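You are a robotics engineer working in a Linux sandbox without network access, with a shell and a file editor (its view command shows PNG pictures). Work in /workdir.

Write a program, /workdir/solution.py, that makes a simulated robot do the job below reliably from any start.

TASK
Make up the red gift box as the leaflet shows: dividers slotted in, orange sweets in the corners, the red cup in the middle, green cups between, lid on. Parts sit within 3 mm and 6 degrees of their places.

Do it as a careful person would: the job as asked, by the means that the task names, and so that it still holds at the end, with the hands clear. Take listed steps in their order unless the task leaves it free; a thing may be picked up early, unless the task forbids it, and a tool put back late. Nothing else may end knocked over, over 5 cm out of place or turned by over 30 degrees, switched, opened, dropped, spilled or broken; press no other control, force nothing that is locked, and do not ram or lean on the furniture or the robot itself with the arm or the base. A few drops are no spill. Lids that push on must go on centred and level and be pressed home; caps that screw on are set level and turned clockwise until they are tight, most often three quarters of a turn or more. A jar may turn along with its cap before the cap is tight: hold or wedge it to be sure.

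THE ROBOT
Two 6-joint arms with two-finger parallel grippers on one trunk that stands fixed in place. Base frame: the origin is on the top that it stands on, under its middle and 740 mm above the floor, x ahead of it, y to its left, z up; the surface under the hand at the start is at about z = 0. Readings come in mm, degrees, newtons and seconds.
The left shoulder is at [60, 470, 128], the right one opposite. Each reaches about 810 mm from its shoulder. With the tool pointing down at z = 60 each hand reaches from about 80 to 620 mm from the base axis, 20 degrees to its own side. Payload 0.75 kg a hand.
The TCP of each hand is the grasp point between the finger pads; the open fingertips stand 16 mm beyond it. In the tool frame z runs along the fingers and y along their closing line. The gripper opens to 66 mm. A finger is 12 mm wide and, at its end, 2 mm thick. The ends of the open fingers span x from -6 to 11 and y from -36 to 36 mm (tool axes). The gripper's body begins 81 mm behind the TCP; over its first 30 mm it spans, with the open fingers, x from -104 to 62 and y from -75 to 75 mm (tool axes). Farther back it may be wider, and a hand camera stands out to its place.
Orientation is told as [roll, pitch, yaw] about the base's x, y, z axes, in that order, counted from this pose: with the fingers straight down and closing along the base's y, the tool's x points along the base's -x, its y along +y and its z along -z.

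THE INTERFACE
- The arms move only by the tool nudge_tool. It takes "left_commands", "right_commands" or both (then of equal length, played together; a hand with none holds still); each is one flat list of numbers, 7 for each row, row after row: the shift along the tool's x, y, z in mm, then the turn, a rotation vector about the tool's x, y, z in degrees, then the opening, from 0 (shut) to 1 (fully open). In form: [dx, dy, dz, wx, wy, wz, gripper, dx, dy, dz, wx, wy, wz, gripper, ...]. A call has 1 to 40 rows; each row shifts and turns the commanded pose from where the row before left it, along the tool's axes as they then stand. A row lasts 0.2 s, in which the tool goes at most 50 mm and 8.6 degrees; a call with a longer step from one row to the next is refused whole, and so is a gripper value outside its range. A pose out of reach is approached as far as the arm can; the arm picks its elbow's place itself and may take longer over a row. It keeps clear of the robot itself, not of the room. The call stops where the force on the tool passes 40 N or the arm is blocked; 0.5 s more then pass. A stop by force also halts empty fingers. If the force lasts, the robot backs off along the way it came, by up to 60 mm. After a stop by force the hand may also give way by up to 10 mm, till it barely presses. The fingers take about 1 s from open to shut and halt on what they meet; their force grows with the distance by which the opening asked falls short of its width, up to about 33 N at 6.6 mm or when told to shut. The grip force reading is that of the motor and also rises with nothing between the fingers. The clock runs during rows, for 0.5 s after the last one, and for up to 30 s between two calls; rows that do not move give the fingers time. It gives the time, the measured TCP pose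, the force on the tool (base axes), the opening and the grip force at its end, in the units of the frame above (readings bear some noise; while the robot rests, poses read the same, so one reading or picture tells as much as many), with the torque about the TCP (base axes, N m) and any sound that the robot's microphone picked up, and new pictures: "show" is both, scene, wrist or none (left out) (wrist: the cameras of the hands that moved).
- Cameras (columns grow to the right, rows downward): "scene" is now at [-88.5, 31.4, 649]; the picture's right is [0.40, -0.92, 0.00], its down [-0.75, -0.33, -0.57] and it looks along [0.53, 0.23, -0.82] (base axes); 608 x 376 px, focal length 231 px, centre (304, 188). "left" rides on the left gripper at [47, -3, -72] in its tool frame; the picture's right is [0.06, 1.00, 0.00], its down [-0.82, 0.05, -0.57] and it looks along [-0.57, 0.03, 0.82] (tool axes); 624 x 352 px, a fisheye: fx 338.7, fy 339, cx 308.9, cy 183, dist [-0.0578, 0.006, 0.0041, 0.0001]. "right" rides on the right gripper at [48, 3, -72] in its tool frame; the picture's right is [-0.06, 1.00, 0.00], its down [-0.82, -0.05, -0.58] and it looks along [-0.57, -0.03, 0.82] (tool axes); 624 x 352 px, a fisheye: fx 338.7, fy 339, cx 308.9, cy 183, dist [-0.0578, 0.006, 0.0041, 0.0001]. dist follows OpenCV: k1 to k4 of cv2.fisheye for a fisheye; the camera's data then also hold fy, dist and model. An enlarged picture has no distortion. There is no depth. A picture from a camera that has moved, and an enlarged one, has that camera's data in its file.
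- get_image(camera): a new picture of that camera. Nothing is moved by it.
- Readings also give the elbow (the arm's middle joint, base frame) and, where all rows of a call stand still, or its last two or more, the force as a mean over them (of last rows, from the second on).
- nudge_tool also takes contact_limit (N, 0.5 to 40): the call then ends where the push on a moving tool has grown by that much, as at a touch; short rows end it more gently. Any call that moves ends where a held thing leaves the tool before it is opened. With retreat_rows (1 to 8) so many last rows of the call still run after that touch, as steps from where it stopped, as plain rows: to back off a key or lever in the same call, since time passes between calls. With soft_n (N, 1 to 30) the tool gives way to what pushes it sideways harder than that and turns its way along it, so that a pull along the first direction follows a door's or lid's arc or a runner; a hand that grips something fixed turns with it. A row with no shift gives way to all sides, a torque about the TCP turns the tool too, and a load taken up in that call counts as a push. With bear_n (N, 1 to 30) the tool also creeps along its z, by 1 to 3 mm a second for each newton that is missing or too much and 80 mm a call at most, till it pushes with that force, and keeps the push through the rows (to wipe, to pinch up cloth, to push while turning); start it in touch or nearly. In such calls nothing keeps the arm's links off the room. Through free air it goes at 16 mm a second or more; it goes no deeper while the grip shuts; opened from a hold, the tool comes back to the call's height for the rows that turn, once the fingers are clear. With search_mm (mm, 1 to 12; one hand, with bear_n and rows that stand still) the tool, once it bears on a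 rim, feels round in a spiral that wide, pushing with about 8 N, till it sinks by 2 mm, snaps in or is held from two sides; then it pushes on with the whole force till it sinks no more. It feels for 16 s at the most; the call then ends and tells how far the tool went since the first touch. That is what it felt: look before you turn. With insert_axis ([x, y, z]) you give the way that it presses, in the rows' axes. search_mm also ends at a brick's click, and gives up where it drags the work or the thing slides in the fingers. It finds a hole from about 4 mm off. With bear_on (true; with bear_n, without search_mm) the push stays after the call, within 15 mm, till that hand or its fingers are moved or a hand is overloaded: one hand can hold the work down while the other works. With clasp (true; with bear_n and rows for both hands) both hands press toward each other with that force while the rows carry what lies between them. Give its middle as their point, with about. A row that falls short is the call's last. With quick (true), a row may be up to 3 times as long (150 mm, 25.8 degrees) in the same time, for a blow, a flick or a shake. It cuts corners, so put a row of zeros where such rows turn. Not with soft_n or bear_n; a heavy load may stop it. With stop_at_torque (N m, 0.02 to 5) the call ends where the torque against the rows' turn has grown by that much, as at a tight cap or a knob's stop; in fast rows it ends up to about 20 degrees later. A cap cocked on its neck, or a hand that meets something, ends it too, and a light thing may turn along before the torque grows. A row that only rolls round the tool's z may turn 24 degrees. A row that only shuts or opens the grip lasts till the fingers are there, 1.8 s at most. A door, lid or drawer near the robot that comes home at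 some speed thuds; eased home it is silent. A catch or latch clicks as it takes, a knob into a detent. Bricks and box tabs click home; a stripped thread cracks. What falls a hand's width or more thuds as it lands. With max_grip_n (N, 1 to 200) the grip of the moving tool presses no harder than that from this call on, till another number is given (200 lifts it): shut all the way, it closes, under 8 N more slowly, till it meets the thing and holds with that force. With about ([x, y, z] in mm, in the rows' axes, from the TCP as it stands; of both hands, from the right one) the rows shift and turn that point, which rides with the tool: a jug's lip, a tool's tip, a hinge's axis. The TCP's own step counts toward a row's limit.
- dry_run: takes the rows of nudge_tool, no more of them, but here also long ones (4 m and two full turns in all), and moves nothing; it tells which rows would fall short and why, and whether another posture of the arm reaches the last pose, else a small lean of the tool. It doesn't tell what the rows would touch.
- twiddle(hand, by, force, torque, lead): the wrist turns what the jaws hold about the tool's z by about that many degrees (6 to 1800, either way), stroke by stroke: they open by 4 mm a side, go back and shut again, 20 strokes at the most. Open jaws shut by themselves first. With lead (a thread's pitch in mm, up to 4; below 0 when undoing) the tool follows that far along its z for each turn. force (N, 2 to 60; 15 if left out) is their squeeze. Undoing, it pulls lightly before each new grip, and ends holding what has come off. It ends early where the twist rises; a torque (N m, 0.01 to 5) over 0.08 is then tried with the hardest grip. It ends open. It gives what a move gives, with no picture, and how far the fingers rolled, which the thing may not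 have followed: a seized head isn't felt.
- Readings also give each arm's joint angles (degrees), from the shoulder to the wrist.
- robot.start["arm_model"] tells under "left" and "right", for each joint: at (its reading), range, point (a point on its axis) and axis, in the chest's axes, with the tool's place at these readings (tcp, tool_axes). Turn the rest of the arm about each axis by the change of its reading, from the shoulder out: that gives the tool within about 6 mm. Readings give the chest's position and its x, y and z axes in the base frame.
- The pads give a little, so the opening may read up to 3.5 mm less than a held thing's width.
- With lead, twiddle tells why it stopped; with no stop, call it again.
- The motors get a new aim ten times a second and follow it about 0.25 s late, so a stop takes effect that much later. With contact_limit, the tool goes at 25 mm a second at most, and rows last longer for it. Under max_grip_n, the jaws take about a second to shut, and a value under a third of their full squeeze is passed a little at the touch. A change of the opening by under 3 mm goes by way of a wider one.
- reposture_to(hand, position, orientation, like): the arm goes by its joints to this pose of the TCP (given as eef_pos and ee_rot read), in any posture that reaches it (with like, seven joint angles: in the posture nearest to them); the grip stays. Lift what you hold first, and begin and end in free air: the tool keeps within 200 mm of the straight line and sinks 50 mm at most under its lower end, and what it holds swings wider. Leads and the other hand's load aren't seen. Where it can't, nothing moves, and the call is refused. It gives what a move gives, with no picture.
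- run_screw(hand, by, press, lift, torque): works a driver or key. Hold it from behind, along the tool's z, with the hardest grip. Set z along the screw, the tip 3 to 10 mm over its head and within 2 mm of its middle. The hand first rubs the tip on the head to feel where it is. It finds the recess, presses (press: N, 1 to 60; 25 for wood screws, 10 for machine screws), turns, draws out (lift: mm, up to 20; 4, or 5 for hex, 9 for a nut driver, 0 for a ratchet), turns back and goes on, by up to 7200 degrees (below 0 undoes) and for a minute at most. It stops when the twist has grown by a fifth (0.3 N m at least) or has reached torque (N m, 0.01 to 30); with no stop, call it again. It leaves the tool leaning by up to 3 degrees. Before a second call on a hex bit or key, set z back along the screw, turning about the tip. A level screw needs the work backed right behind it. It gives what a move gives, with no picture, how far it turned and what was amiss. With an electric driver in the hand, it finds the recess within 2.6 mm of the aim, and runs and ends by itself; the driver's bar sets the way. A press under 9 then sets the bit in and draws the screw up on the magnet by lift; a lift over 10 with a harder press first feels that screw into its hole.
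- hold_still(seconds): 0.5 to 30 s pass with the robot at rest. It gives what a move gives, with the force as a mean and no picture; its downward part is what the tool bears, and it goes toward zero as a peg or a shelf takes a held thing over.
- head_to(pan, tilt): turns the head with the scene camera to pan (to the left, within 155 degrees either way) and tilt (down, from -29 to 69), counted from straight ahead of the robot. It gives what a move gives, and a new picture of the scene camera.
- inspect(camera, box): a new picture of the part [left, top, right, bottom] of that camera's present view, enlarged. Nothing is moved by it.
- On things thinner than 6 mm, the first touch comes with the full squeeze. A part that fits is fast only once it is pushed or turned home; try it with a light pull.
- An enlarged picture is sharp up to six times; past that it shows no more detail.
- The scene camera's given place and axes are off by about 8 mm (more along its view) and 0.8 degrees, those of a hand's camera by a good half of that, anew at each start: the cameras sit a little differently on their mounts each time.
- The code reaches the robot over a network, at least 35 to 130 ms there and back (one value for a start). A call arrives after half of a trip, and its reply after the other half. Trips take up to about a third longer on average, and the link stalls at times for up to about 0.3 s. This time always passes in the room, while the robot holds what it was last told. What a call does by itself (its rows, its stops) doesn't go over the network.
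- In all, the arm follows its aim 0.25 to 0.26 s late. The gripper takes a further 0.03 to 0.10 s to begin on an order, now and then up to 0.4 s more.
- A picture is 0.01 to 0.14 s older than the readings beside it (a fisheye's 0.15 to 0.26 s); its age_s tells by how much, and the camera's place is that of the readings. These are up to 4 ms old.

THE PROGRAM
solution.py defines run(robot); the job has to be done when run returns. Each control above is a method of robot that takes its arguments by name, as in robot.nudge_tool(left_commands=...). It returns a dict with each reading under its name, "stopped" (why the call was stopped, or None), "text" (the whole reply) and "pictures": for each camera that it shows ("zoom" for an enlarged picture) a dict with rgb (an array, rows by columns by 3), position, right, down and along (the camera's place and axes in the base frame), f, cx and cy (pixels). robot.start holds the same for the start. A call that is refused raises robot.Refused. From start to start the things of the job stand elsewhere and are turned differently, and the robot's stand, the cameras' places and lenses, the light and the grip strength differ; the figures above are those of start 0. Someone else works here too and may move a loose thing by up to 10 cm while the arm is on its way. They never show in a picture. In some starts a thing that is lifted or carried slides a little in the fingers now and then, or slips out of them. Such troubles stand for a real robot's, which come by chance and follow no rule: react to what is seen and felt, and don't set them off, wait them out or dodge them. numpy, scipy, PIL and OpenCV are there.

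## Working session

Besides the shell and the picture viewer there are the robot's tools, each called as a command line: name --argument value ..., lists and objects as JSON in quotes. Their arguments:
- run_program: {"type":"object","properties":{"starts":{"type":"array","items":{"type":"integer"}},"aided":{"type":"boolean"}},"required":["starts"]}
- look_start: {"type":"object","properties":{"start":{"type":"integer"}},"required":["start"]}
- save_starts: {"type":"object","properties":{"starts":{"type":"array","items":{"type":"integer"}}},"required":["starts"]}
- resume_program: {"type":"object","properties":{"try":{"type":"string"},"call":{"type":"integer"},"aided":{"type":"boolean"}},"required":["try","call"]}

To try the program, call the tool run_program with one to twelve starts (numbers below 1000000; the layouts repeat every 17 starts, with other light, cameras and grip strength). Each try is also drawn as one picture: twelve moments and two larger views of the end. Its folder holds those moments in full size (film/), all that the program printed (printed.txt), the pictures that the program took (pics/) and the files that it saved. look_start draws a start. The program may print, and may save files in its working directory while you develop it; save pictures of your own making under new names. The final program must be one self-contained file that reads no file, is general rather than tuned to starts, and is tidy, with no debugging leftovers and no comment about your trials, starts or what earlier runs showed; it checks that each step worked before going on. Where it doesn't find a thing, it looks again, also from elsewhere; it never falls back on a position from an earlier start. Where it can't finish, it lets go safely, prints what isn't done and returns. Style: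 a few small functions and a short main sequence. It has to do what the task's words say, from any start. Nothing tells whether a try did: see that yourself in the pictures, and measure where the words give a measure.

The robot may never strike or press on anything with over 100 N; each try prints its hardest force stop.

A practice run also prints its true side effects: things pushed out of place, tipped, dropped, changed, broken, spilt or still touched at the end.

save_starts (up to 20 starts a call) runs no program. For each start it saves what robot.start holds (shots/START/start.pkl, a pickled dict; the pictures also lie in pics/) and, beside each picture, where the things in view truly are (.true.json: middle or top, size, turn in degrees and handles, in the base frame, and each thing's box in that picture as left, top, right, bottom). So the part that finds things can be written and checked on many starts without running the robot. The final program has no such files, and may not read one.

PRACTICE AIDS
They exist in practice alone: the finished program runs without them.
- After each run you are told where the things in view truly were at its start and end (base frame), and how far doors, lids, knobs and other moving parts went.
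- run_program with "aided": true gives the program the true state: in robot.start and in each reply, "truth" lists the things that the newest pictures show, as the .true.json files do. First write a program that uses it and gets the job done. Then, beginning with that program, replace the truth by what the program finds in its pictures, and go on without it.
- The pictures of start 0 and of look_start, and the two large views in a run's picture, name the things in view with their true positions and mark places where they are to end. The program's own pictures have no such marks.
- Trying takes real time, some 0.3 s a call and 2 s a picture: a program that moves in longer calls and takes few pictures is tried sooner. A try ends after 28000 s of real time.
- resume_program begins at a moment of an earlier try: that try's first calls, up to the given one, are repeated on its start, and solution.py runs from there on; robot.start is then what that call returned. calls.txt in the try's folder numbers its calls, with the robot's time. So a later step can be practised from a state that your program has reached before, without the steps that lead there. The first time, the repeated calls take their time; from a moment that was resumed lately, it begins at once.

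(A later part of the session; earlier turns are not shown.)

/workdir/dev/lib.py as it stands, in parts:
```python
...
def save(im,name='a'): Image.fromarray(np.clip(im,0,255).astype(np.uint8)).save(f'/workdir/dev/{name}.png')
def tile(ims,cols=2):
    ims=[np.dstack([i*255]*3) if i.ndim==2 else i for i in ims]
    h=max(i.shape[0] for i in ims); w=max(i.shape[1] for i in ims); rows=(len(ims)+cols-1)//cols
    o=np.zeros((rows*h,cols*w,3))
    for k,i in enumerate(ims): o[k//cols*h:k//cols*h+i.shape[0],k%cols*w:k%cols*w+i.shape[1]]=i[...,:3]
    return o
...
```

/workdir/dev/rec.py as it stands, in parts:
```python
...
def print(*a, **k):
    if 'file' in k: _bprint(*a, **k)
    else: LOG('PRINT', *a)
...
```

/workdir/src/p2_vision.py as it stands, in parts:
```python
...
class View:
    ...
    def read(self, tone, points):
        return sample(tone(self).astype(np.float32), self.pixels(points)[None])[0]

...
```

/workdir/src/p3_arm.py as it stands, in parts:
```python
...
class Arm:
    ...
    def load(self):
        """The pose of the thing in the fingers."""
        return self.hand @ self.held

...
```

```bash
cd /workdir && cat > dev/ends.py <<'E'
# ends.py runs...: crop of the box in the last close scene view before the lid, and the final one
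exec(open('/workdir/dev/lib.py').read())
ims=[]
for r in sys.argv[1:]:
    d=glob.glob('/workdir/runs/'+r)[0]
    fs=sorted(glob.glob(d+'/pics/*_zoom.png'),key=lambda f:int(os.path.basename(f).split('_')[0]))
    ims+=[np.array(Image.open(f))[...,:3] for f in fs[-2:]]
save(tile(ims,2))
E
python dev/ends.py 032_start234; awk -F'[][]' '$2>=535' runs/032_start234/log.txt | cut -c1-150
```

```text
[538]     settle 4 [-0.5 0.4 0.9] at [246.8 -312.1 44.3]
[539]     settle 1 [-0.8 0.3 -0.9] at [246.8 -312.1 24.3]
[540]     grip right 36.0
[542] PRINT orange sweet: stopped in row 11 (right hand): the held thing left the tool; the commanded pose is now the measured one
[554]   sweets o244,-308
[557]   fit#463 orange sweet 0.93 [1.6 0.1 2.3 -0.0 0.0 0.0] at [245.7 -308.8 4.2] true 238 -308 23 y-179 t0
[561]     settle 3 [0.4 1.0 0.5] at [245.2 -310.6 44.5]
[562]     settle 1 [-0.1 0.3 -0.1] at [245.2 -310.6 24.5]
[563]     grip right 35.6
[567]   fit#464 box 0.82 [0.9 0.5 -0.6 0.1 -0.5 0.2] at [351.4 1.2 -0.6] true 341 2 26 y-82 t0
[567]   fit#465 orange sweet 0.84 [0.1 -0.1 -1.7 0.0 0.0 -0.0] at [300.2 -64.4 62.3] true 292 -64 81 y157 t0
[568]     settle 1 [1.3 -0.1 -2.2] at [297.4 -67.1 58.8]
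[569]     settle 1 [0.9 0.2 -0.9] at [297.4 -67.1 28.8]
[573]   fit#466 box 0.94 [0.1 0.2 -0.2 0.0 -0.2 0.0] at [350.6 0.9 -0.2] true 341 2 26 y-82 t0
[573]   fit#467 orange sweet 0.95 [1.1 1.3 -0.0 -0.0 0.0 -0.0] at [300.2 -63.6 6.0] true 291 -63 25 y163 t0
[573]   fit#468 orange sweet 0.78 [0.1 0.2 -0.2 -0.0 0.0 -0.0] at [300.2 -63.4 5.8] true 291 -63 25 y163 t0
[575]     settle 1 [-0.4 -1.0 -0.7] at [299.1 -64.9 48.0]
[576]     settle 1 [0.7 -0.1 0.8] at [299.1 -64.9 28.0]
[577]     grip right 35.7
[579]   fit#469 box 0.83 [0.1 -0.1 1.2 0.1 0.0 -0.1] at [350.7 0.6 1.2] true 341 2 26 y-82 t0
[579]   fit#470 orange sweet 0.69 [-0.3 -0.2 0.7 0.0 -0.0 0.0] at [300.9 -63.5 48.5] true 292 -63 68 y163 t1
[581]     settle 2 [0.0 0.2 -0.6] at [298.6 -65.9 59.2]
[582]     settle 1 [0.1 0.4 -1.0] at [298.6 -65.9 29.2]
[586]   fit#471 box 0.90 [0.1 -0.0 -0.9 -0.1 -0.1 0.1] at [350.7 0.6 -0.9] 
[586]   fit#472 orange sweet 0.95 [0.6 0.3 0.1 -0.0 0.0 0.0] at [299.7 -64.7 6.1] 
[586]   fit#473 orange sweet 0.77 [0.2 0.1 -0.4 -0.0 0.0 -0.0] at [299.9 -64.6 5.7] 
[586] STEP lid
[590]   fit#475 box 0.91 [-0.3 -0.2 -0.8 -0.2 0.2 -0.1] at [350.3 0.4 -0.8] 
[597]   fit#476 lid 1.00 [-0.6 -2.0 1.2 -0.4 -0.4 -0.0] at [495.7 230.6 1.2] 
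[599]     settle 1 [1.1 0.1 0.1] at [495.6 230.7 18.2]
[600]     grip left 17.3
[605]   fit#477 lid 0.78 [0.7 2.0 1.8 0.0 -0.7 1.7] at [350.3 3.3 67.7] 
[610]     settle 5 [-0.3 0.2 1.1] at [351.0 -0.6 71.3]
[612]   fit#478 lid 0.73 [-0.7 -0.2 0.1 0.1 -0.2 -0.1] at [349.7 0.6 58.2] 
[621]   fit#479 lid 1.00 [-0.5 -0.3 0.2 0.1 -0.1 0.1] at [350.2 0.3 46.2] 
[621] STEP hands
[625] real 815 cpu 54
```

View /workdir/dev/a.png

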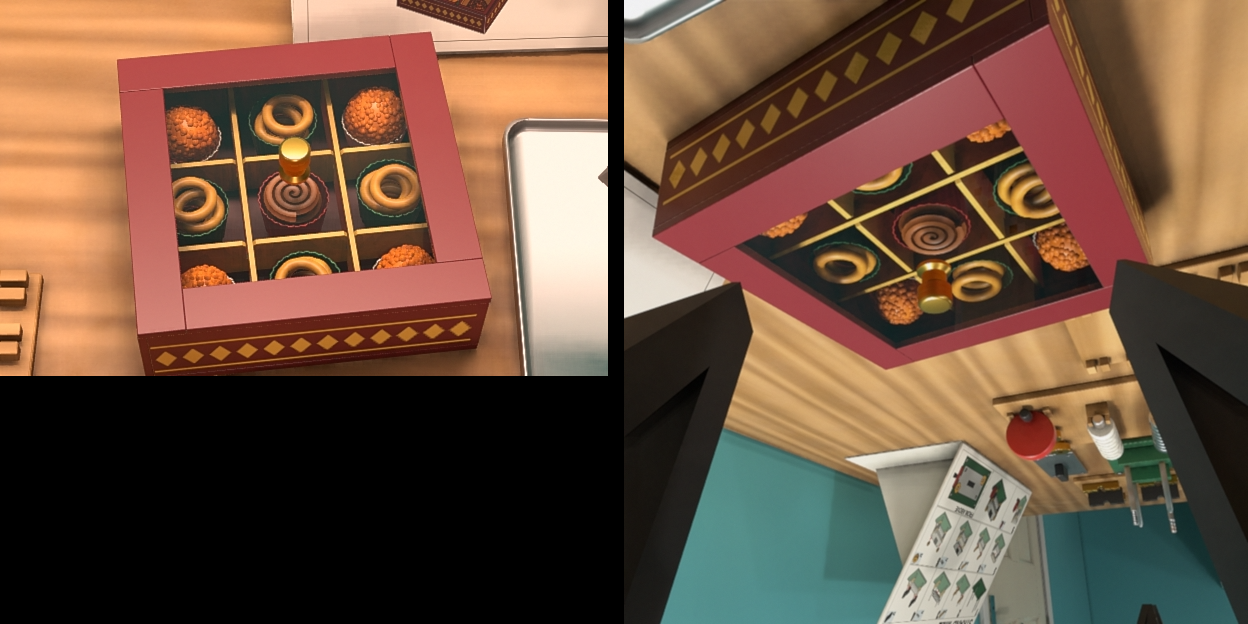

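look_start --start 226

```text
time_s: 0.0
left_eef_pos: [396.5, 469.8, 287.5]
left_ee_rot: [0.1, 0.8, -0.2]
left_contact_force: [0.1, 0.4, 0.1]
left_torque: [0.01, 0.06, -0.03]
left_finger_gap: 66.1
left_grip_force: 0.1
left_joint angles: [0.1, -2.7, 0.0, 81.8, -0.1, 101.8, -0.1]
left_elbow: [105.1, 468.8, 431.2]
right_eef_pos: [297.6, -330.3, 294.8]
right_ee_rot: [-0.4, 0.6, 0.1]
right_contact_force: [-0.2, 0.3, 0.5]
right_torque: [-0.02, 0.05, -0.01]
right_finger_gap: 66.3
right_grip_force: 0.0
right_joint angles: [30.4, -14.1, 0.0, 92.4, 0.0, 102.4, 30.4]
right_elbow: [48.3, -479.0, 432.9]
chest position: [-0.0, 0.0, 128.1]
chest axes: [[1.0, 0.0004, 0.0], [-0.0004, 1.0, 0.0], [0.0, 0.0, 1.0]]
head pan, tilt: [-10.5, 58.8]
pictures: runs/033_start226/pics/000_scene.png, runs/033_start226/pics/000_right.png, runs/033_start226/pics/000_left.png
```

```bash
cd /workdir && cat dev/score.py; python - <<'E'
import json,glob
for f in sorted(glob.glob('/workdir/shots/5/pics/*true.json'))[:3]:
    for t in json.load(open(f)) if isinstance(json.load(open(f)),list) else [json.load(open(f))]:
        s=json.dumps(t)
        if 'lid' in s or 'gift' in s: print(f[-22:],s[:400])
E
```

```text
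# score.py RUNPREFIX : judge aided runs from the last truth of each thing; summarise troubles
exec(open('/workdir/dev/lib.py').read())
def judge(T):
    g=lambda n:[t for t in T if t['name']==n]; b=g('red gift box')
    if not b: return 'no box truth'
    B=pose((*b[0]['centre'][:2],0),wrap(b[0]['yaw'],90)); out=[]; ok=True
    for n,z,places in (('gold divider',20,[(29.5,0),(-29.5,0),(0,29.5),(0,-29.5)]),('cup of fried coils',22,[(0,0)]),('cup of fried rings',22,[(59,0),(0,59),(0,-59),(-59,0)]),('orange laddu',25,[(59,59),(59,-59),(-59,59),(-59,-59)]),('window lid',62.5,[(0,0)])):
        e=[min([norm(carry(inv(B),t['centre'])-(*p,z)) for t in g(n)],default=99) for p in places]; ok&=max(e)<=3 and all(min(t.get('tilt',0),180-t.get('tilt',0))<6 for t in g(n)); out.append('%s %.1f'%(n.split()[-1][:3],max(e)))
    return ('OK  ' if ok else 'FAIL ')+' '.join(out)
if __name__=='__main__':
  for run in sorted(glob.glob('/workdir/runs/%s*'%sys.argv[1])):
    R=Run(os.path.basename(run)); Ts=[c[2].get('truth') or [] for c in R.calls if isinstance(c[2],dict) and c[1].get('camera')=='scene']
    Ts=[T for T in Ts if any(t['name']=='red gift box' for t in T)]
    print(os.path.basename(run),judge(Ts[-1]) if Ts else '',len(R.calls))
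    for l in open(run+'/log.txt'):
        if 'PRINT' in l or 'NOTE' in l or 'Error' in l or 'REFUSED' in l: print('    ',l.replace('PRINT ','').replace('; the commanded pose is now the measured one','').strip()[:130])
ics/000_left.true.json {"time_s": 0.0, "things": [{"name": "red gift box", "centre": [323.0, -12.0, 26.0], "size": [192.0, 192.0, 52.0], "yaw": -90.0, "tilt": 0, "foot_top_z": [0.0, 52.0], "box": [126, -35, 438, 202]}, {"name": "gold divider", "centre": [168.0, 239.0, 22.0], "size": [180.0, 3.0, 28.0], "yaw": -100.0, "tilt": 0, "foot_top_z": [8.0, 36.0], "box": [475, -81, 613, 24]}, {"name": "gold divider", "centre": [2
cs/000_right.true.json {"time_s": 0.0, "things": [{"name": "red gift box", "centre": [323.0, -12.0, 26.0], "size": [192.0, 192.0, 52.0], "yaw": -90.0, "tilt": 0, "foot_top_z": [0.0, 52.0], "box": [467, -118, 667, 108]}, {"name": "gold divider", "centre": [168.0, 239.0, 22.0], "size": [180.0, 3.0, 28.0], "yaw": -100.0, "tilt": 0, "foot_top_z": [8.0, 36.0]}, {"name": "gold divider", "centre": [204.0, 233.0, 22.0], "size":
cs/000_scene.true.json {"time_s": 0.0, "things": [{"name": "red gift box", "centre": [323.0, -12.0, 26.0], "size": [192.0, 192.0, 52.0], "yaw": -90.0, "tilt": 0, "foot_top_z": [0.0, 52.0], "box": [282, 163, 359, 233]}, {"name": "gold divider", "centre": [168.0, 239.0, 22.0], "size": [180.0, 3.0, 28.0], "yaw": -100.0, "tilt": 0, "foot_top_z": [8.0, 36.0], "box": [183, 235, 254, 255]}, {"name": "gold divider", "centre": [
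```

```bash
cd /workdir && cat build.sh && wc -l src/*.py && cat src/p1_geometry.py src/p2_vision.py
```

```text
#!/bin/bash
# usage: build.sh [extra files...]  (dev build: sources + extras); no extras = final build
cd /workdir; cat src/p*.py "$@" > solution.py && python3 - <<'P'
import ast, builtins, symtable
src=open('solution.py').read(); g={}; exec(compile(src,'solution.py','exec'),g)
def walk(t):
    for s in t.get_symbols():
        if t.get_name()!="top" and s.is_global() and s.is_referenced() and s.get_name() not in g and not hasattr(builtins,s.get_name()): print('UNDEFINED',s.get_name(),'in',t.get_name())
    for c in t.get_children(): walk(c)
walk(symtable.symtable(src,'s','exec')); print('built',src.count('\n'),'lines')
P
date
   95 src/p1_geometry.py
  465 src/p2_vision.py
  236 src/p3_arm.py
  113 src/p4_bench.py
  119 src/p5_dividers.py
  338 src/p6_sweets.py
   57 src/p7_lid.py
   41 src/p8_main.py
 1464 total
"""Make up the festival gift box in the leaflet's order: dividers, red cup, green cups, orange sweets, lid.

Things are located by fitting their outlines to the edges in the pictures. The box's rim is the common
reference that ties the scene camera and both hands together. Lengths are in mm and angles in degrees;
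a pose is a 4 x 4 matrix.
"""
from collections import namedtuple
from itertools import product

import cv2
import numpy as np
from numpy.linalg import inv, norm
from scipy.optimize import differential_evolution, least_squares
from scipy.spatial.transform import Rotation

BOX_HALF, LINING_HALF, RIM_Z, FLOOR_Z = 96.0, 87.15, 52.0, 6.0
GROOVE, GROOVE_MOUTH, CELL_PITCH = 29.5, 3.9, 59.0
DIVIDER_HALF = np.array([90.0, 1.5, 14.0])
RACK_Z = 22.0
LID_TOP_Z, LID_RIB, WINDOW_HALF = 11.0, 6.0, 70.0
CUP_RADIUS, CUP_FOOT_RADIUS, CUP_RIM_Z = 20.2, 17.0, 26.7
BALL_RADIUS, BALL_Z, FOIL_RADIUS, FOIL_Z = 19.2, 20.0, 20.05, 15.0
SWEET_MIDDLE = 18.0
FULL_GAP = 66.0
WOOD_COLOUR = np.array([1.0, 0.79, 0.55])


class Trouble(Exception):
    """A step did not work out."""


# ---------------------------------------------------------------- geometry

def pose(place=(0, 0, 0), yaw=0.0, pitch=0.0, roll=0.0):
    result = np.eye(4)
    result[:3, :3] = Rotation.from_euler("ZYX", [yaw, pitch, roll], degrees=True).as_matrix()
    result[:3, 3] = place
    return result


def twist(six):
    """The pose made of a shift and a rotation vector."""
    result = np.eye(4)
    result[:3, :3] = cv2.Rodrigues(np.radians(six[3:]))[0]
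    result[:3, 3] = six[:3]
    return result


def untwist(frame):
    return np.r_[frame[:3, 3], Rotation.from_matrix(frame[:3, :3]).as_rotvec(degrees=True)]


def carry(frame, points):
    return np.asarray(points, float) @ frame[:3, :3].T + frame[:3, 3]


def raised(frame, height):
    return pose((0, 0, height)) @ frame


def backed_off(hand, height):
    """The hand drawn back as straight up as it can go without a shift along the fingers' closing line."""
    return pose(height * unit((0, 0, 1) - hand[2, 1] * hand[:3, 1])) @ hand


def distance(first, second):
    return norm((first - second)[:3, 3])


def yaw_of(frame):
    return np.degrees(np.arctan2(frame[1, 0], frame[0, 0]))


def wrap(angle, period=360.0):
    return (angle + period / 2) % period - period / 2


def unit(vectors):
    return vectors / (norm(vectors, axis=-1, keepdims=True) + 1e-9)


def ramp(values, zero, one):
    return np.clip((values - zero) / (one - zero), 0, 1)


def grid(*axes):
    return np.stack(np.meshgrid(*axes, indexing="ij"), -1).astype(float)


def search(score, bounds):
    """The highest score within plus or minus these bounds, and where it is."""
    best = differential_evolution(lambda trial: -score(trial), np.outer(bounds, (-1, 1)), strategy="rand1bin",
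                                  maxiter=70, popsize=12, mutation=(0.3, 0.8), recombination=0.9, polish=False)
    return -best.fun, best.x


# ---------------------------------------------------------------- pictures

def sample(image, pixels):
    pixels = pixels.astype(np.float32)
    return cv2.remap(image, pixels[..., 0], pixels[..., 1], cv2.INTER_LINEAR, borderMode=cv2.BORDER_REPLICATE)


def white_balance(picture):
    """The colour gains that give the wooden worktop its usual shade in this camera."""
    rgb = picture["rgb"].astype(np.float32)
    wood = rgb[(abs(cv2.cvtColor(rgb / 255, cv2.COLOR_RGB2HSV) - (31, 0.45, 0.7)) < (14, 0.2, 0.25)).all(-1)]
    return WOOD_COLOUR / np.median(wood / wood[:, :1], 0) if len(wood) > 5000 else np.ones(3)


class View:
    """A picture with its lens, its camera's pose and, for a hand camera, the fingers in front of it."""

    def __init__(self, picture, gains=1.0, frame=None, fingers=None):
        self.rgb = (picture["rgb"] * gains).astype(np.float32)
        self.focal = np.array([picture["f"], picture.get("fy", picture["f"])])
        self.centre = np.array([picture["cx"], picture["cy"]]) - 0.5
        self.size = np.array(self.rgb.shape[1::-1])
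        self.fisheye = [*picture["dist"][::-1], 1] if picture.get("model") == "fisheye" else None
        self.fingers = fingers
        self.frame = frame
        if frame is None:
            self.frame = pose(picture["position"])
            axes = np.column_stack([picture[name] for name in ("right", "down", "along")])
            self.frame[:3, :3] = Rotation.from_matrix(axes).as_matrix()
        hue, self.sat, self.val = cv2.split(
            cv2.cvtColor(cv2.GaussianBlur(self.rgb / 255, (0, 0), 0.7), cv2.COLOR_RGB2HSV))
        self.hue = wrap(hue - 90) + 90

    def pixels(self, points):
        local = (np.asarray(points, float) - self.frame[:3, 3]) @ self.frame[:3, :3]
        if self.fisheye is None:
            return local[..., :2] / np.maximum(local[..., 2:], 1) * self.focal + self.centre
        angle = np.arctan2(norm(local[..., :2], axis=-1, keepdims=True), local[..., 2:])
        return unit(local[..., :2]) * angle * np.polyval(self.fisheye, angle ** 2) * self.focal + self.centre

    def read(self, tone, points):
        return sample(tone(self).astype(np.float32), self.pixels(points)[None])[0]

    def part(self, tone, middle, radius):
        """How much of a level disc has this tone."""
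        disc = np.vstack([circle(middle, ring, count=4 * ring)[:, 0] for ring in range(1, radius + 1, 2)])
        return self.read(tone, disc).mean()

    def shows(self, points):
        """Which points lie inside the picture and not behind the camera's own fingers."""
        pixels = self.pixels(points)
        seen = ((pixels > 4) & (pixels < self.size - 5)).all(-1)
        if self.fingers is not None:
            hand, gap = self.fingers
            eye = self.frame[:3, 3]
            sight = eye + unit(points - eye)[..., None, :] * np.arange(30, 120, 3.0)[:, None]
            x, y, z = np.moveaxis(carry(inv(hand), sight), -1, 0)
            beside = abs(y) - gap / 2
            seen &= ~((z > -1) & (abs(x) < 6 + 0.38 * z) & (beside > 0.1 * z - 1) & (beside < 4 + 0.5 * z)).any(-1)
        return seen


def red_top(view):
    return ramp(abs(view.hue + 8), 28, 16) * ramp(view.sat, 0.08, 0.18) * view.val * 2


def gold(view):
    return (ramp(view.hue + 30 * view.sat, 50, 56) * ramp(view.hue, 29, 34) * ramp(view.hue, 80, 68)
            * ramp(view.sat, 0.1, 0.2))


def gold_face(view):
    return np.maximum(gold(view), ramp(view.sat, 0.45, 0.7) * ramp(abs(view.hue - 36), 18, 8))


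def gold_top(view):
    return gold(view) * ramp(view.hue, 30, 46) * view.val * 2


def shaded_gold(view):
    return gold_top(view) + ramp(view.hue, 10, 28) * ramp(view.hue, 80, 68) * ramp(view.sat, 0.1, 0.2) * view.val * 2


def red_or_gold_top(view):
    return red_top(view) + 2 * gold_top(view)


def wood(view):
    return ramp(abs(view.hue - 31), 12, 9) * ramp(abs(view.sat - 0.42), 0.19, 0.15)


def black(view):
    return ramp(view.val, 0.5, 0.2) * ramp(view.sat * view.val, 0.2, 0.1)


def orange(view):
    return ramp(abs(view.hue - 27), 14, 11) * ramp(view.sat, 0.55, 0.65) * ramp(view.val, 0.3, 0.5)


def green(view):
    return ramp(abs(view.hue - 120), 56, 48) * ramp(view.sat, 0.12, 0.22) * ramp(view.val, 0.6, 0.45)


def deep_red(view):
    return ramp(abs(view.hue), 16, 10) * ramp(view.sat, 0.35, 0.55) * ramp(view.val, 0.6, 0.45)


def pastry(view):
    return ramp(abs(view.hue - 36), 7, 5) * ramp(view.sat, 0.45, 0.55) * ramp(view.val, 0.4, 0.5)


def brown(view):
    return ramp(abs(view.hue - 21), 8, 6) * ramp(view.sat, 0.4, 0.5)


def fried(view):
    return ramp(abs(view.hue - 28), 19, 15) * ramp(view.sat, 0.35, 0.45) * ramp(view.val, 0.12, 0.2)


def green_paper(view):
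    return np.maximum(green(view), ramp(abs(view.hue - 140), 40, 30) * ramp(view.sat, 0.25, 0.35))


def red_paper(view):
    return ramp(abs(view.hue - 2), 10, 7) * ramp(view.sat, 0.45, 0.55) * ramp(view.val, 0.2, 0.5)


def white_paper(view):
    return ramp(view.sat - 0.15 * (abs(view.hue - 40) < 30), 0.16, 0.08) * ramp(view.val, 0.2, 0.5)


def rich(view):
    return np.maximum(ramp(view.sat, 0.5, 0.6), green(view))


def orange_rim(view):
    return ramp(abs(view.hue - 22), 20, 12) * ramp(view.sat, 0.25, 0.8) * ramp(view.val, 0.05, 0.25)


def not_silver(view):
    return 4 - 4 * view.val * (1 - view.sat)


def green_rim(view):
    return 0.7 * green(view) + ramp(view.val, 0.8, 0.2)


def red_rim(view):
    return 0.7 * deep_red(view) + ramp(view.val, 0.8, 0.2)


# ---------------------------------------------------------------- outlines
# An outline is an array of samples in a thing's own frame: a point, the edge's direction and the way out.

def edge(start, end, outward, step=4.0):
    start, along = np.array(start, float), np.subtract(end, start)
    count = max(1, int(norm(along) / step))
    points = start + along * ((np.arange(count) + 0.5) / count)[:, None]
    return np.stack(np.broadcast_arrays(points, unit(along), np.array(outward, float)), 1)


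def four_sides(edges):
    return np.vstack([np.vstack(edges) @ pose(yaw=turn)[:3, :3].T for turn in (0, 90, 180, 270)])


def circle(middle, radius, axis=(0, 0, 1.0), count=60):
    first = unit(np.cross(axis, (1, 0.3, 0)))
    angles = np.linspace(0, 2 * np.pi, count, endpoint=False)[:, None]
    spokes = np.cos(angles) * first + np.sin(angles) * np.cross(axis, first)
    return np.stack([middle + radius * spokes, np.cross(axis, spokes), spokes], 1)


def box_outline(eye):
    edges = [edge((BOX_HALF, -92, RIM_Z), (BOX_HALF, 92, RIM_Z), (1, 0, 0))]
    edges += [edge((LINING_HALF, a, RIM_Z), (LINING_HALF, b, RIM_Z), (-1, 0, 0))
              for a, b in ((-83, -36), (-23, 23), (36, 83))]
    edges += [edge((88, groove + side * GROOVE_MOUTH, RIM_Z), (91, groove + side * GROOVE_MOUTH, RIM_Z),
                   (0, -side, 0), 1.0) for groove in (-GROOVE, GROOVE) for side in (-1, 1)]
    return four_sides(edges)


def divided_box_outline(eye):
    top = FLOOR_Z + 2 * DIVIDER_HALF[2]
    crests = [edge((x, -85, top), (x, 85, top), (np.sign(x - GROOVE), 0, 0), 8)
              for x in (GROOVE - DIVIDER_HALF[1], GROOVE + DIVIDER_HALF[1])]
    return np.vstack([box_outline(eye), four_sides(crests)])


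def lid_outline(eye):
    return four_sides([edge((BOX_HALF, -92, LID_TOP_Z), (BOX_HALF, 92, LID_TOP_Z), (1, 0, 0)),
                       edge((WINDOW_HALF, -66, LID_TOP_Z), (WINDOW_HALF, 66, LID_TOP_Z), (-1, 0, 0))])


def crest_outline(eye):
    """A divider's narrow top face."""
    _, y, z = DIVIDER_HALF
    half = np.vstack([edge((-88, y, z), (88, y, z), (0, 1, 0)), edge((89, -1, z), (89, 1, z), (1, 0, 0), 0.4)])
    return np.vstack([half, half * (-1, -1, 1)])


def divider_outline(eye):
    """A divider's silhouette, less the stretch that the fingers cover."""
    x, y, z = DIVIDER_HALF
    half = np.vstack([edge((14, 0, z), (87, 0, z), (0, 0, 1)), edge((8, 0, -z), (87, 0, -z), (0, 0, -1)),
                      edge((x, 0, -11), (x, 0, 11), (1, 0, 0), 2)])
    outline = np.vstack([half, half * (-1, 1, 1)])
    outline[:, 0, 1] = -y * np.sign(eye[1] * ((eye - outline[:, 0]) * outline[:, 2]).sum(1))
    return outline


def cup_outline(eye):
    """The arcs of the rim and of the foot that stand against the background."""
    rim, foot = circle((0, 0, CUP_RIM_Z), CUP_RADIUS), circle((0, 0, 0), CUP_FOOT_RADIUS)
    wall = rim[:, 2] - (0, 0, (CUP_RADIUS - CUP_FOOT_RADIUS) / CUP_RIM_Z)
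    facing = ((eye - rim[:, 0]) * wall).sum(1) > 0
    return np.vstack([rim[~facing], foot[facing]])


def ball_outline(eye):
    sight = eye - (0, 0, BALL_Z)
    share = (BALL_RADIUS / norm(sight)) ** 2
    return circle((0, 0, BALL_Z) + share * sight, BALL_RADIUS * np.sqrt(1 - share), unit(sight))


def foil_outline(eye):
    return circle((0, 0, FOIL_Z), FOIL_RADIUS)


def finger_outline(eye):
    finger = np.vstack([edge((4, 33.15, 0), (-4, 33.15, 0), (0, -1, 0), 1.3),
                        edge((6.3, 33.52, 3.6), (14.9, 35.92, 27), (0, -1, 0), 1.8),
                        edge((-5.7, 36.77, 3.6), (-10.5, 46.32, 27), (-1, 1, 0), 1.8)])
    return np.vstack([finger, finger * (1, -1, 1)])


# A footprint tells, for points of a thing's top view, where its colour has to be and where it must not.

def box_footprint(x, y):
    out = np.maximum(abs(x), abs(y))
    return abs(out - 90) < 4, abs(out - 102) < 4


def lid_footprint(x, y):
    out = np.maximum(abs(x), abs(y))
    return abs(out - 83) < 11, (abs(out - 102) < 4) | (abs(out - 60) < 8)


def divider_footprint(x, y):
    out = np.maximum((abs(x) - 88) / 4, abs(y))
    return out < 1.6, abs(out - 5) < 2


def sweet_footprint(x, y):
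    return np.hypot(x, y) < 23, abs(np.hypot(x, y) - 38) < 4


def turned_body(*rings):
    """Points that span a convex body, from the heights and radii of its rings."""
    return np.vstack([circle((0, 0, z), radius, count=36)[:, 0] for z, radius in rings])


CUP = turned_body((0, CUP_FOOT_RADIUS), (CUP_RIM_Z, CUP_RADIUS))
FILLING = turned_body((CUP_RIM_Z, 16), (30, 15), (32, 12))
CASE = turned_body((0, CUP_FOOT_RADIUS), (FOIL_Z, FOIL_RADIUS))
BALL = turned_body(*((z, np.sqrt(BALL_RADIUS ** 2 - (z - BALL_Z) ** 2)) for z in (FOIL_Z, 22, 29, 35, 38)))

Shape = namedtuple("Shape", "name tone outline colour footprint height yaws parts", defaults=[None] * 5)
FINGERS = Shape("fingers", black, finger_outline)
BOX = Shape("box", red_top, box_outline, red_top, box_footprint, RIM_Z, range(-45, 45, 3))
DIVIDED_BOX = Shape("box", red_or_gold_top, divided_box_outline)
LID = Shape("lid", red_top, lid_outline, red_top, lid_footprint, LID_TOP_Z, range(-45, 45, 3))
DIVIDER = Shape("divider", gold_top, crest_outline, gold_top, divider_footprint, 14, range(30, 150))
LIFTED_DIVIDER = Shape("divider", gold_face, divider_outline)
SLOTTED_DIVIDER = Shape("divider", shaded_gold, crest_outline)
ANY_SWEET = Shape("sweet", None, None, rich, sweet_footprint, 17, [0])
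RED_CUP = Shape("red cup", red_rim, cup_outline, parts=[(CUP, red_paper), (FILLING, brown)])
GREEN_CUP = Shape("green cup", green_rim, cup_outline, parts=[(CUP, green_paper), (FILLING, pastry)])
LADDU = Shape("orange sweet", orange_rim, ball_outline, parts=[(CASE, white_paper), (BALL, orange)])
LADDU_CASE = Shape("orange sweet", not_silver, foil_outline)


# ---------------------------------------------------------------- fitting outlines to pictures

def drawn(view, frame, outline):
    """The outline's pixels and their outward normals."""
    pixels, ahead, outside = (view.pixels(carry(frame, outline[:, 0] + 0.5 * step))
                              for step in (0, outline[:, 1], outline[:, 2]))
    normals = unit(ahead - pixels)[:, ::-1] * (-1, 1)
    return pixels, normals * np.sign((normals * (outside - pixels)).sum(1))[:, None]


def slid(tone, pixels, normals, reach):
    """The drawn outline, shifted, turned and scaled in the picture to where the tone steps most across it."""
    stride = 3.0 if reach > 30 else 1.5
    soft = cv2.GaussianBlur(tone, (0, 0), 0.6 * stride)
    steps = np.arange(-reach, reach + 1, stride)
    shifts = grid(steps, steps).reshape(-1, 1, 2)
    middle, best, top = pixels.mean(0), pixels, 0.0
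    for turn, scale in grid(np.arange(-2, 3), np.arange(-1, 2)).reshape(-1, 2) * min(reach, 50) / 50:
        moved = (pixels - middle) @ pose(yaw=2.5 * turn)[:2, :2] * (1 + 0.06 * scale) + middle + shifts
        contrast = sample(soft, moved - stride * normals) - sample(soft, moved + stride * normals)
        scores = contrast.clip(-0.5, 0.5).mean(1) * (1 - 0.1 * ((moved - pixels) ** 2).sum(2).mean(1) / reach ** 2)
        if scores.max() > top:
            best, top = moved[scores.argmax()], scores.max()
    return best


def edges_near(view, tone, pixels, normals, reach):
    """Where the tone falls off along each normal, to a fraction of a pixel, and whether it clearly does."""
    offsets = np.arange(-reach - 4, reach + 4.1, 0.5)
    lines = pixels[:, None] + normals[:, None] * offsets[:, None]
    fall = cv2.filter2D(sample(tone, lines), -1, np.r_[np.ones(4), 0, -np.ones(4)][None] / 4)
    at = (fall * np.exp(-0.5 * (offsets / reach) ** 2))[:, 8:-8].argmax(1) + 8
    rows = np.arange(len(pixels))
    colours = sample(view.rgb, lines)[rows[:, None], at[:, None] + np.arange(-5, 6)]
    colours -= colours[:, -2:].mean(1, keepdims=True)
    inner = colours[:, :2].mean(1, keepdims=True)
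    inside = ((colours * inner).sum(2) / ((inner ** 2).sum(2) + 1)).clip(0, 1)
    distance = offsets[at] + (inside[:, 1:-1].sum(1) - 4.5) / 2
    return pixels + normals * distance[:, None], fall[rows, at] > 0.2


Fit = namedtuple("Fit", "frame share")


def fit(views, shape, guess, spread, reach=0):
    """The pose at which the shape's outline meets the views' edges, and the share of it that does.

    spread tells how far the guess may be off along and about its own axes, reach how many pixels to search.
    """
    tones = [shape.tone(view).astype(np.float32) for view in views]
    spread, change, share = np.array(spread, float), np.zeros(6), 0.0
    for band in (7, 5, 3, 2):
        frame, matches, count = guess @ twist(change * spread), [], 0
        for view, tone in zip(views, tones):
            outline = shape.outline(carry(inv(frame), view.frame[:3, 3]))
            outline = outline[view.shows(carry(frame, outline[:, 0]))]
            if len(outline) > 8:
                pixels, normals = drawn(view, frame, outline)
                if reach and band == 7:
                    pixels = slid(tone, pixels, normals, reach)
                found, clear = edges_near(view, tone, pixels, normals, band)
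                matches.append((view, outline[clear, 0], found[clear], normals[clear]))
                count += len(outline)
        if not matches:
            return Fit(guess, 0.0)

        def misses(trial):
            moved = guess @ twist(trial * spread)
            return np.concatenate([((view.pixels(carry(moved, points)) - found) * normals).sum(1)
                                   for view, points, found, normals in matches])

        for width in np.array([reach + 8 if band == 7 else 1, 2, 1, 1, 1]) * band / 3:
            miss = misses(change)
            slopes = np.column_stack([(misses(change + 1e-3 * step) - miss) / 1e-3 for step in np.eye(6)])
            weighted = slopes.T * 0.4 / (1 + (miss / width) ** 2)
            change = change - np.linalg.solve(weighted @ slopes + np.eye(6), weighted @ miss + change)
        share = (abs(misses(change)) < 1.3).sum() / count
    return Fit(guess @ twist(change * spread), share)


def body_of(kind, sweet):
    return carry(sweet, np.vstack([points for points, _ in kind.parts]))


def middle_of(sweet):
    return carry(sweet, (0, 0, SWEET_MIDDLE))


def likeness(view, kind, near):
    """A function that tells how well a sweet at a pose near this one matches the view's colours and edges."""
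    scale = min(1, norm(middle_of(near) - view.frame[:3, 3]) / view.focal[0])
    to_patch = np.c_[scale * np.eye(2), 60 - scale * view.pixels(middle_of(near))]
    paper, filling, rgb = (cv2.warpAffine(cv2.GaussianBlur(np.float32(image), (0, 0), 0.4 / scale), to_patch, (120, 120))
                           for image in (*(tone(view) for _, tone in kind.parts), view.rgb))
    edges = ramp(cv2.morphologyEx(np.log(cv2.medianBlur(rgb, 5) + 30), cv2.MORPH_GRADIENT, None).max(2), 0, 0.3)
    as_paper = paper * (0.4 + 0.6 * ramp(paper.mean(), 0.35, 0.15)) - filling - 0.35
    as_filling = 1.6 * filling - paper - 0.35

    def score(frame):
        parts = np.zeros(paper.shape, np.uint8)
        for part in (0, 1) if carry(inv(frame), view.frame[:3, 3])[2] > CUP_RIM_Z else (1, 0):
            corners = scale * view.pixels(carry(frame, kind.parts[part][0])) + to_patch[:, 2]
            cv2.fillConvexPoly(parts, cv2.convexHull(np.int32(16 * corners)), part + 1, shift=4)
        outline = cv2.morphologyEx(parts.clip(0, 1), cv2.MORPH_GRADIENT, None) > 0
        colours = as_paper[parts == 1].sum() + as_filling[parts == 2].sum()
        return colours / 2000 + 0.4 * edges[outline].sum() / (outline.sum() + 1)

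    return score


def stands_upright(view, kind, found):
    """Whether the edges and the colours together are those of an upright sweet of this kind."""
    return found.share + likeness(view, kind, found.frame)(found.frame) > (1.15 if kind is LADDU else 0.65)


def fit_tipped(views, kind, guess, shift, turn):
    """The likeliest pose of a sweet within this shift and turn of the guess. Later views count more."""
    middle = pose((0, 0, SWEET_MIDDLE))
    scores = [likeness(view, kind, guess) for view in views]

    def moved(change):
        return pose(change[:3]) @ guess @ middle @ twist(np.r_[0, 0, 0, change[3:], 0]) @ inv(middle)

    share, change = search(lambda trial: np.average([score(moved(trial)) for score in scores],
                                                    weights=2 ** np.arange(len(views))), (*shift, turn, turn))
    return Fit(moved(change), share)


def top_view(views, tone, height, step):
    """A level grid of points over the worktop, and the tone that the views show at each."""
    points = grid(np.arange(-60, 660, step), np.arange(-520, 520, step), [height])[:, :, 0]
    top = np.zeros(points.shape[:2], np.float32)
    for view in views:
        top = np.where(view.shows(points), sample(tone(view).astype(np.float32), view.pixels(points)), top)
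    return points, top


def tall_things(views):
    """The places where something coloured stands up as high as a hand's body."""
    layers = [top_view(views, rich, height, 8) for height in range(15, 110, 10)]
    return layers[0][0][cv2.blur(np.mean([top for _, top in layers], 0), (3, 3)) > 0.85]


def likely_places(views, shape, level, count):
    """The poses at this level where a top view of the worktop matches the shape's footprint best."""
    points, top = top_view(views, shape.colour, level + shape.height, 2)
    patch = grid(np.arange(-150, 151, 2), np.arange(-150, 151, 2), [0])[:, :, 0]
    scores, yaws = np.zeros_like(top), np.zeros_like(top)
    for yaw in shape.yaws:
        on, off = shape.footprint(*np.moveaxis(carry(pose(yaw=-yaw), patch)[..., :2], -1, 0))
        match = cv2.filter2D(top, -1, on / on.sum() - off / off.sum())
        yaws[match > scores] = yaw
        scores = np.maximum(scores, match)
    for _ in range(count):
        at = np.unravel_index(scores.argmax(), scores.shape)
        if scores[at] > 0.08:
            frame = pose((*points[at][:2], level), yaws[at])
            scores[(abs(carry(inv(frame), points)[..., :2]) < (150 if shape is DIVIDER else 28, 28)).all(-1)] = 0
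            yield frame


def central_view(views, point):
    return min(views, key=lambda view: abs(view.pixels(point) / view.size - 0.5).max())


def kind_of_sweet(view, frame):
    """Which sweet stands there, going by its mix of colours."""
    def part(tone):
        return view.part(tone, carry(frame, (0, 0, 17)), 23)

    if part(green) > 0.012 and part(pastry) > 0.15:
        return GREEN_CUP
    if part(deep_red) > 0.05 and part(brown) > 0.3:
        return RED_CUP
    return LADDU if part(orange) > 0.3 else None


def notches_up(view, divider):
    """Whether the divider's top face is broken where the notches are."""
    along = np.arange(-50, 51.0)
    crest = view.read(gold_top, carry(divider, grid(along, [0], DIVIDER_HALF[2:]).reshape(-1, 3)))
    return max(crest[abs(along - notch) < 6].min() for notch in (-GROOVE, GROOVE)) < 0.55 * np.median(crest)
```

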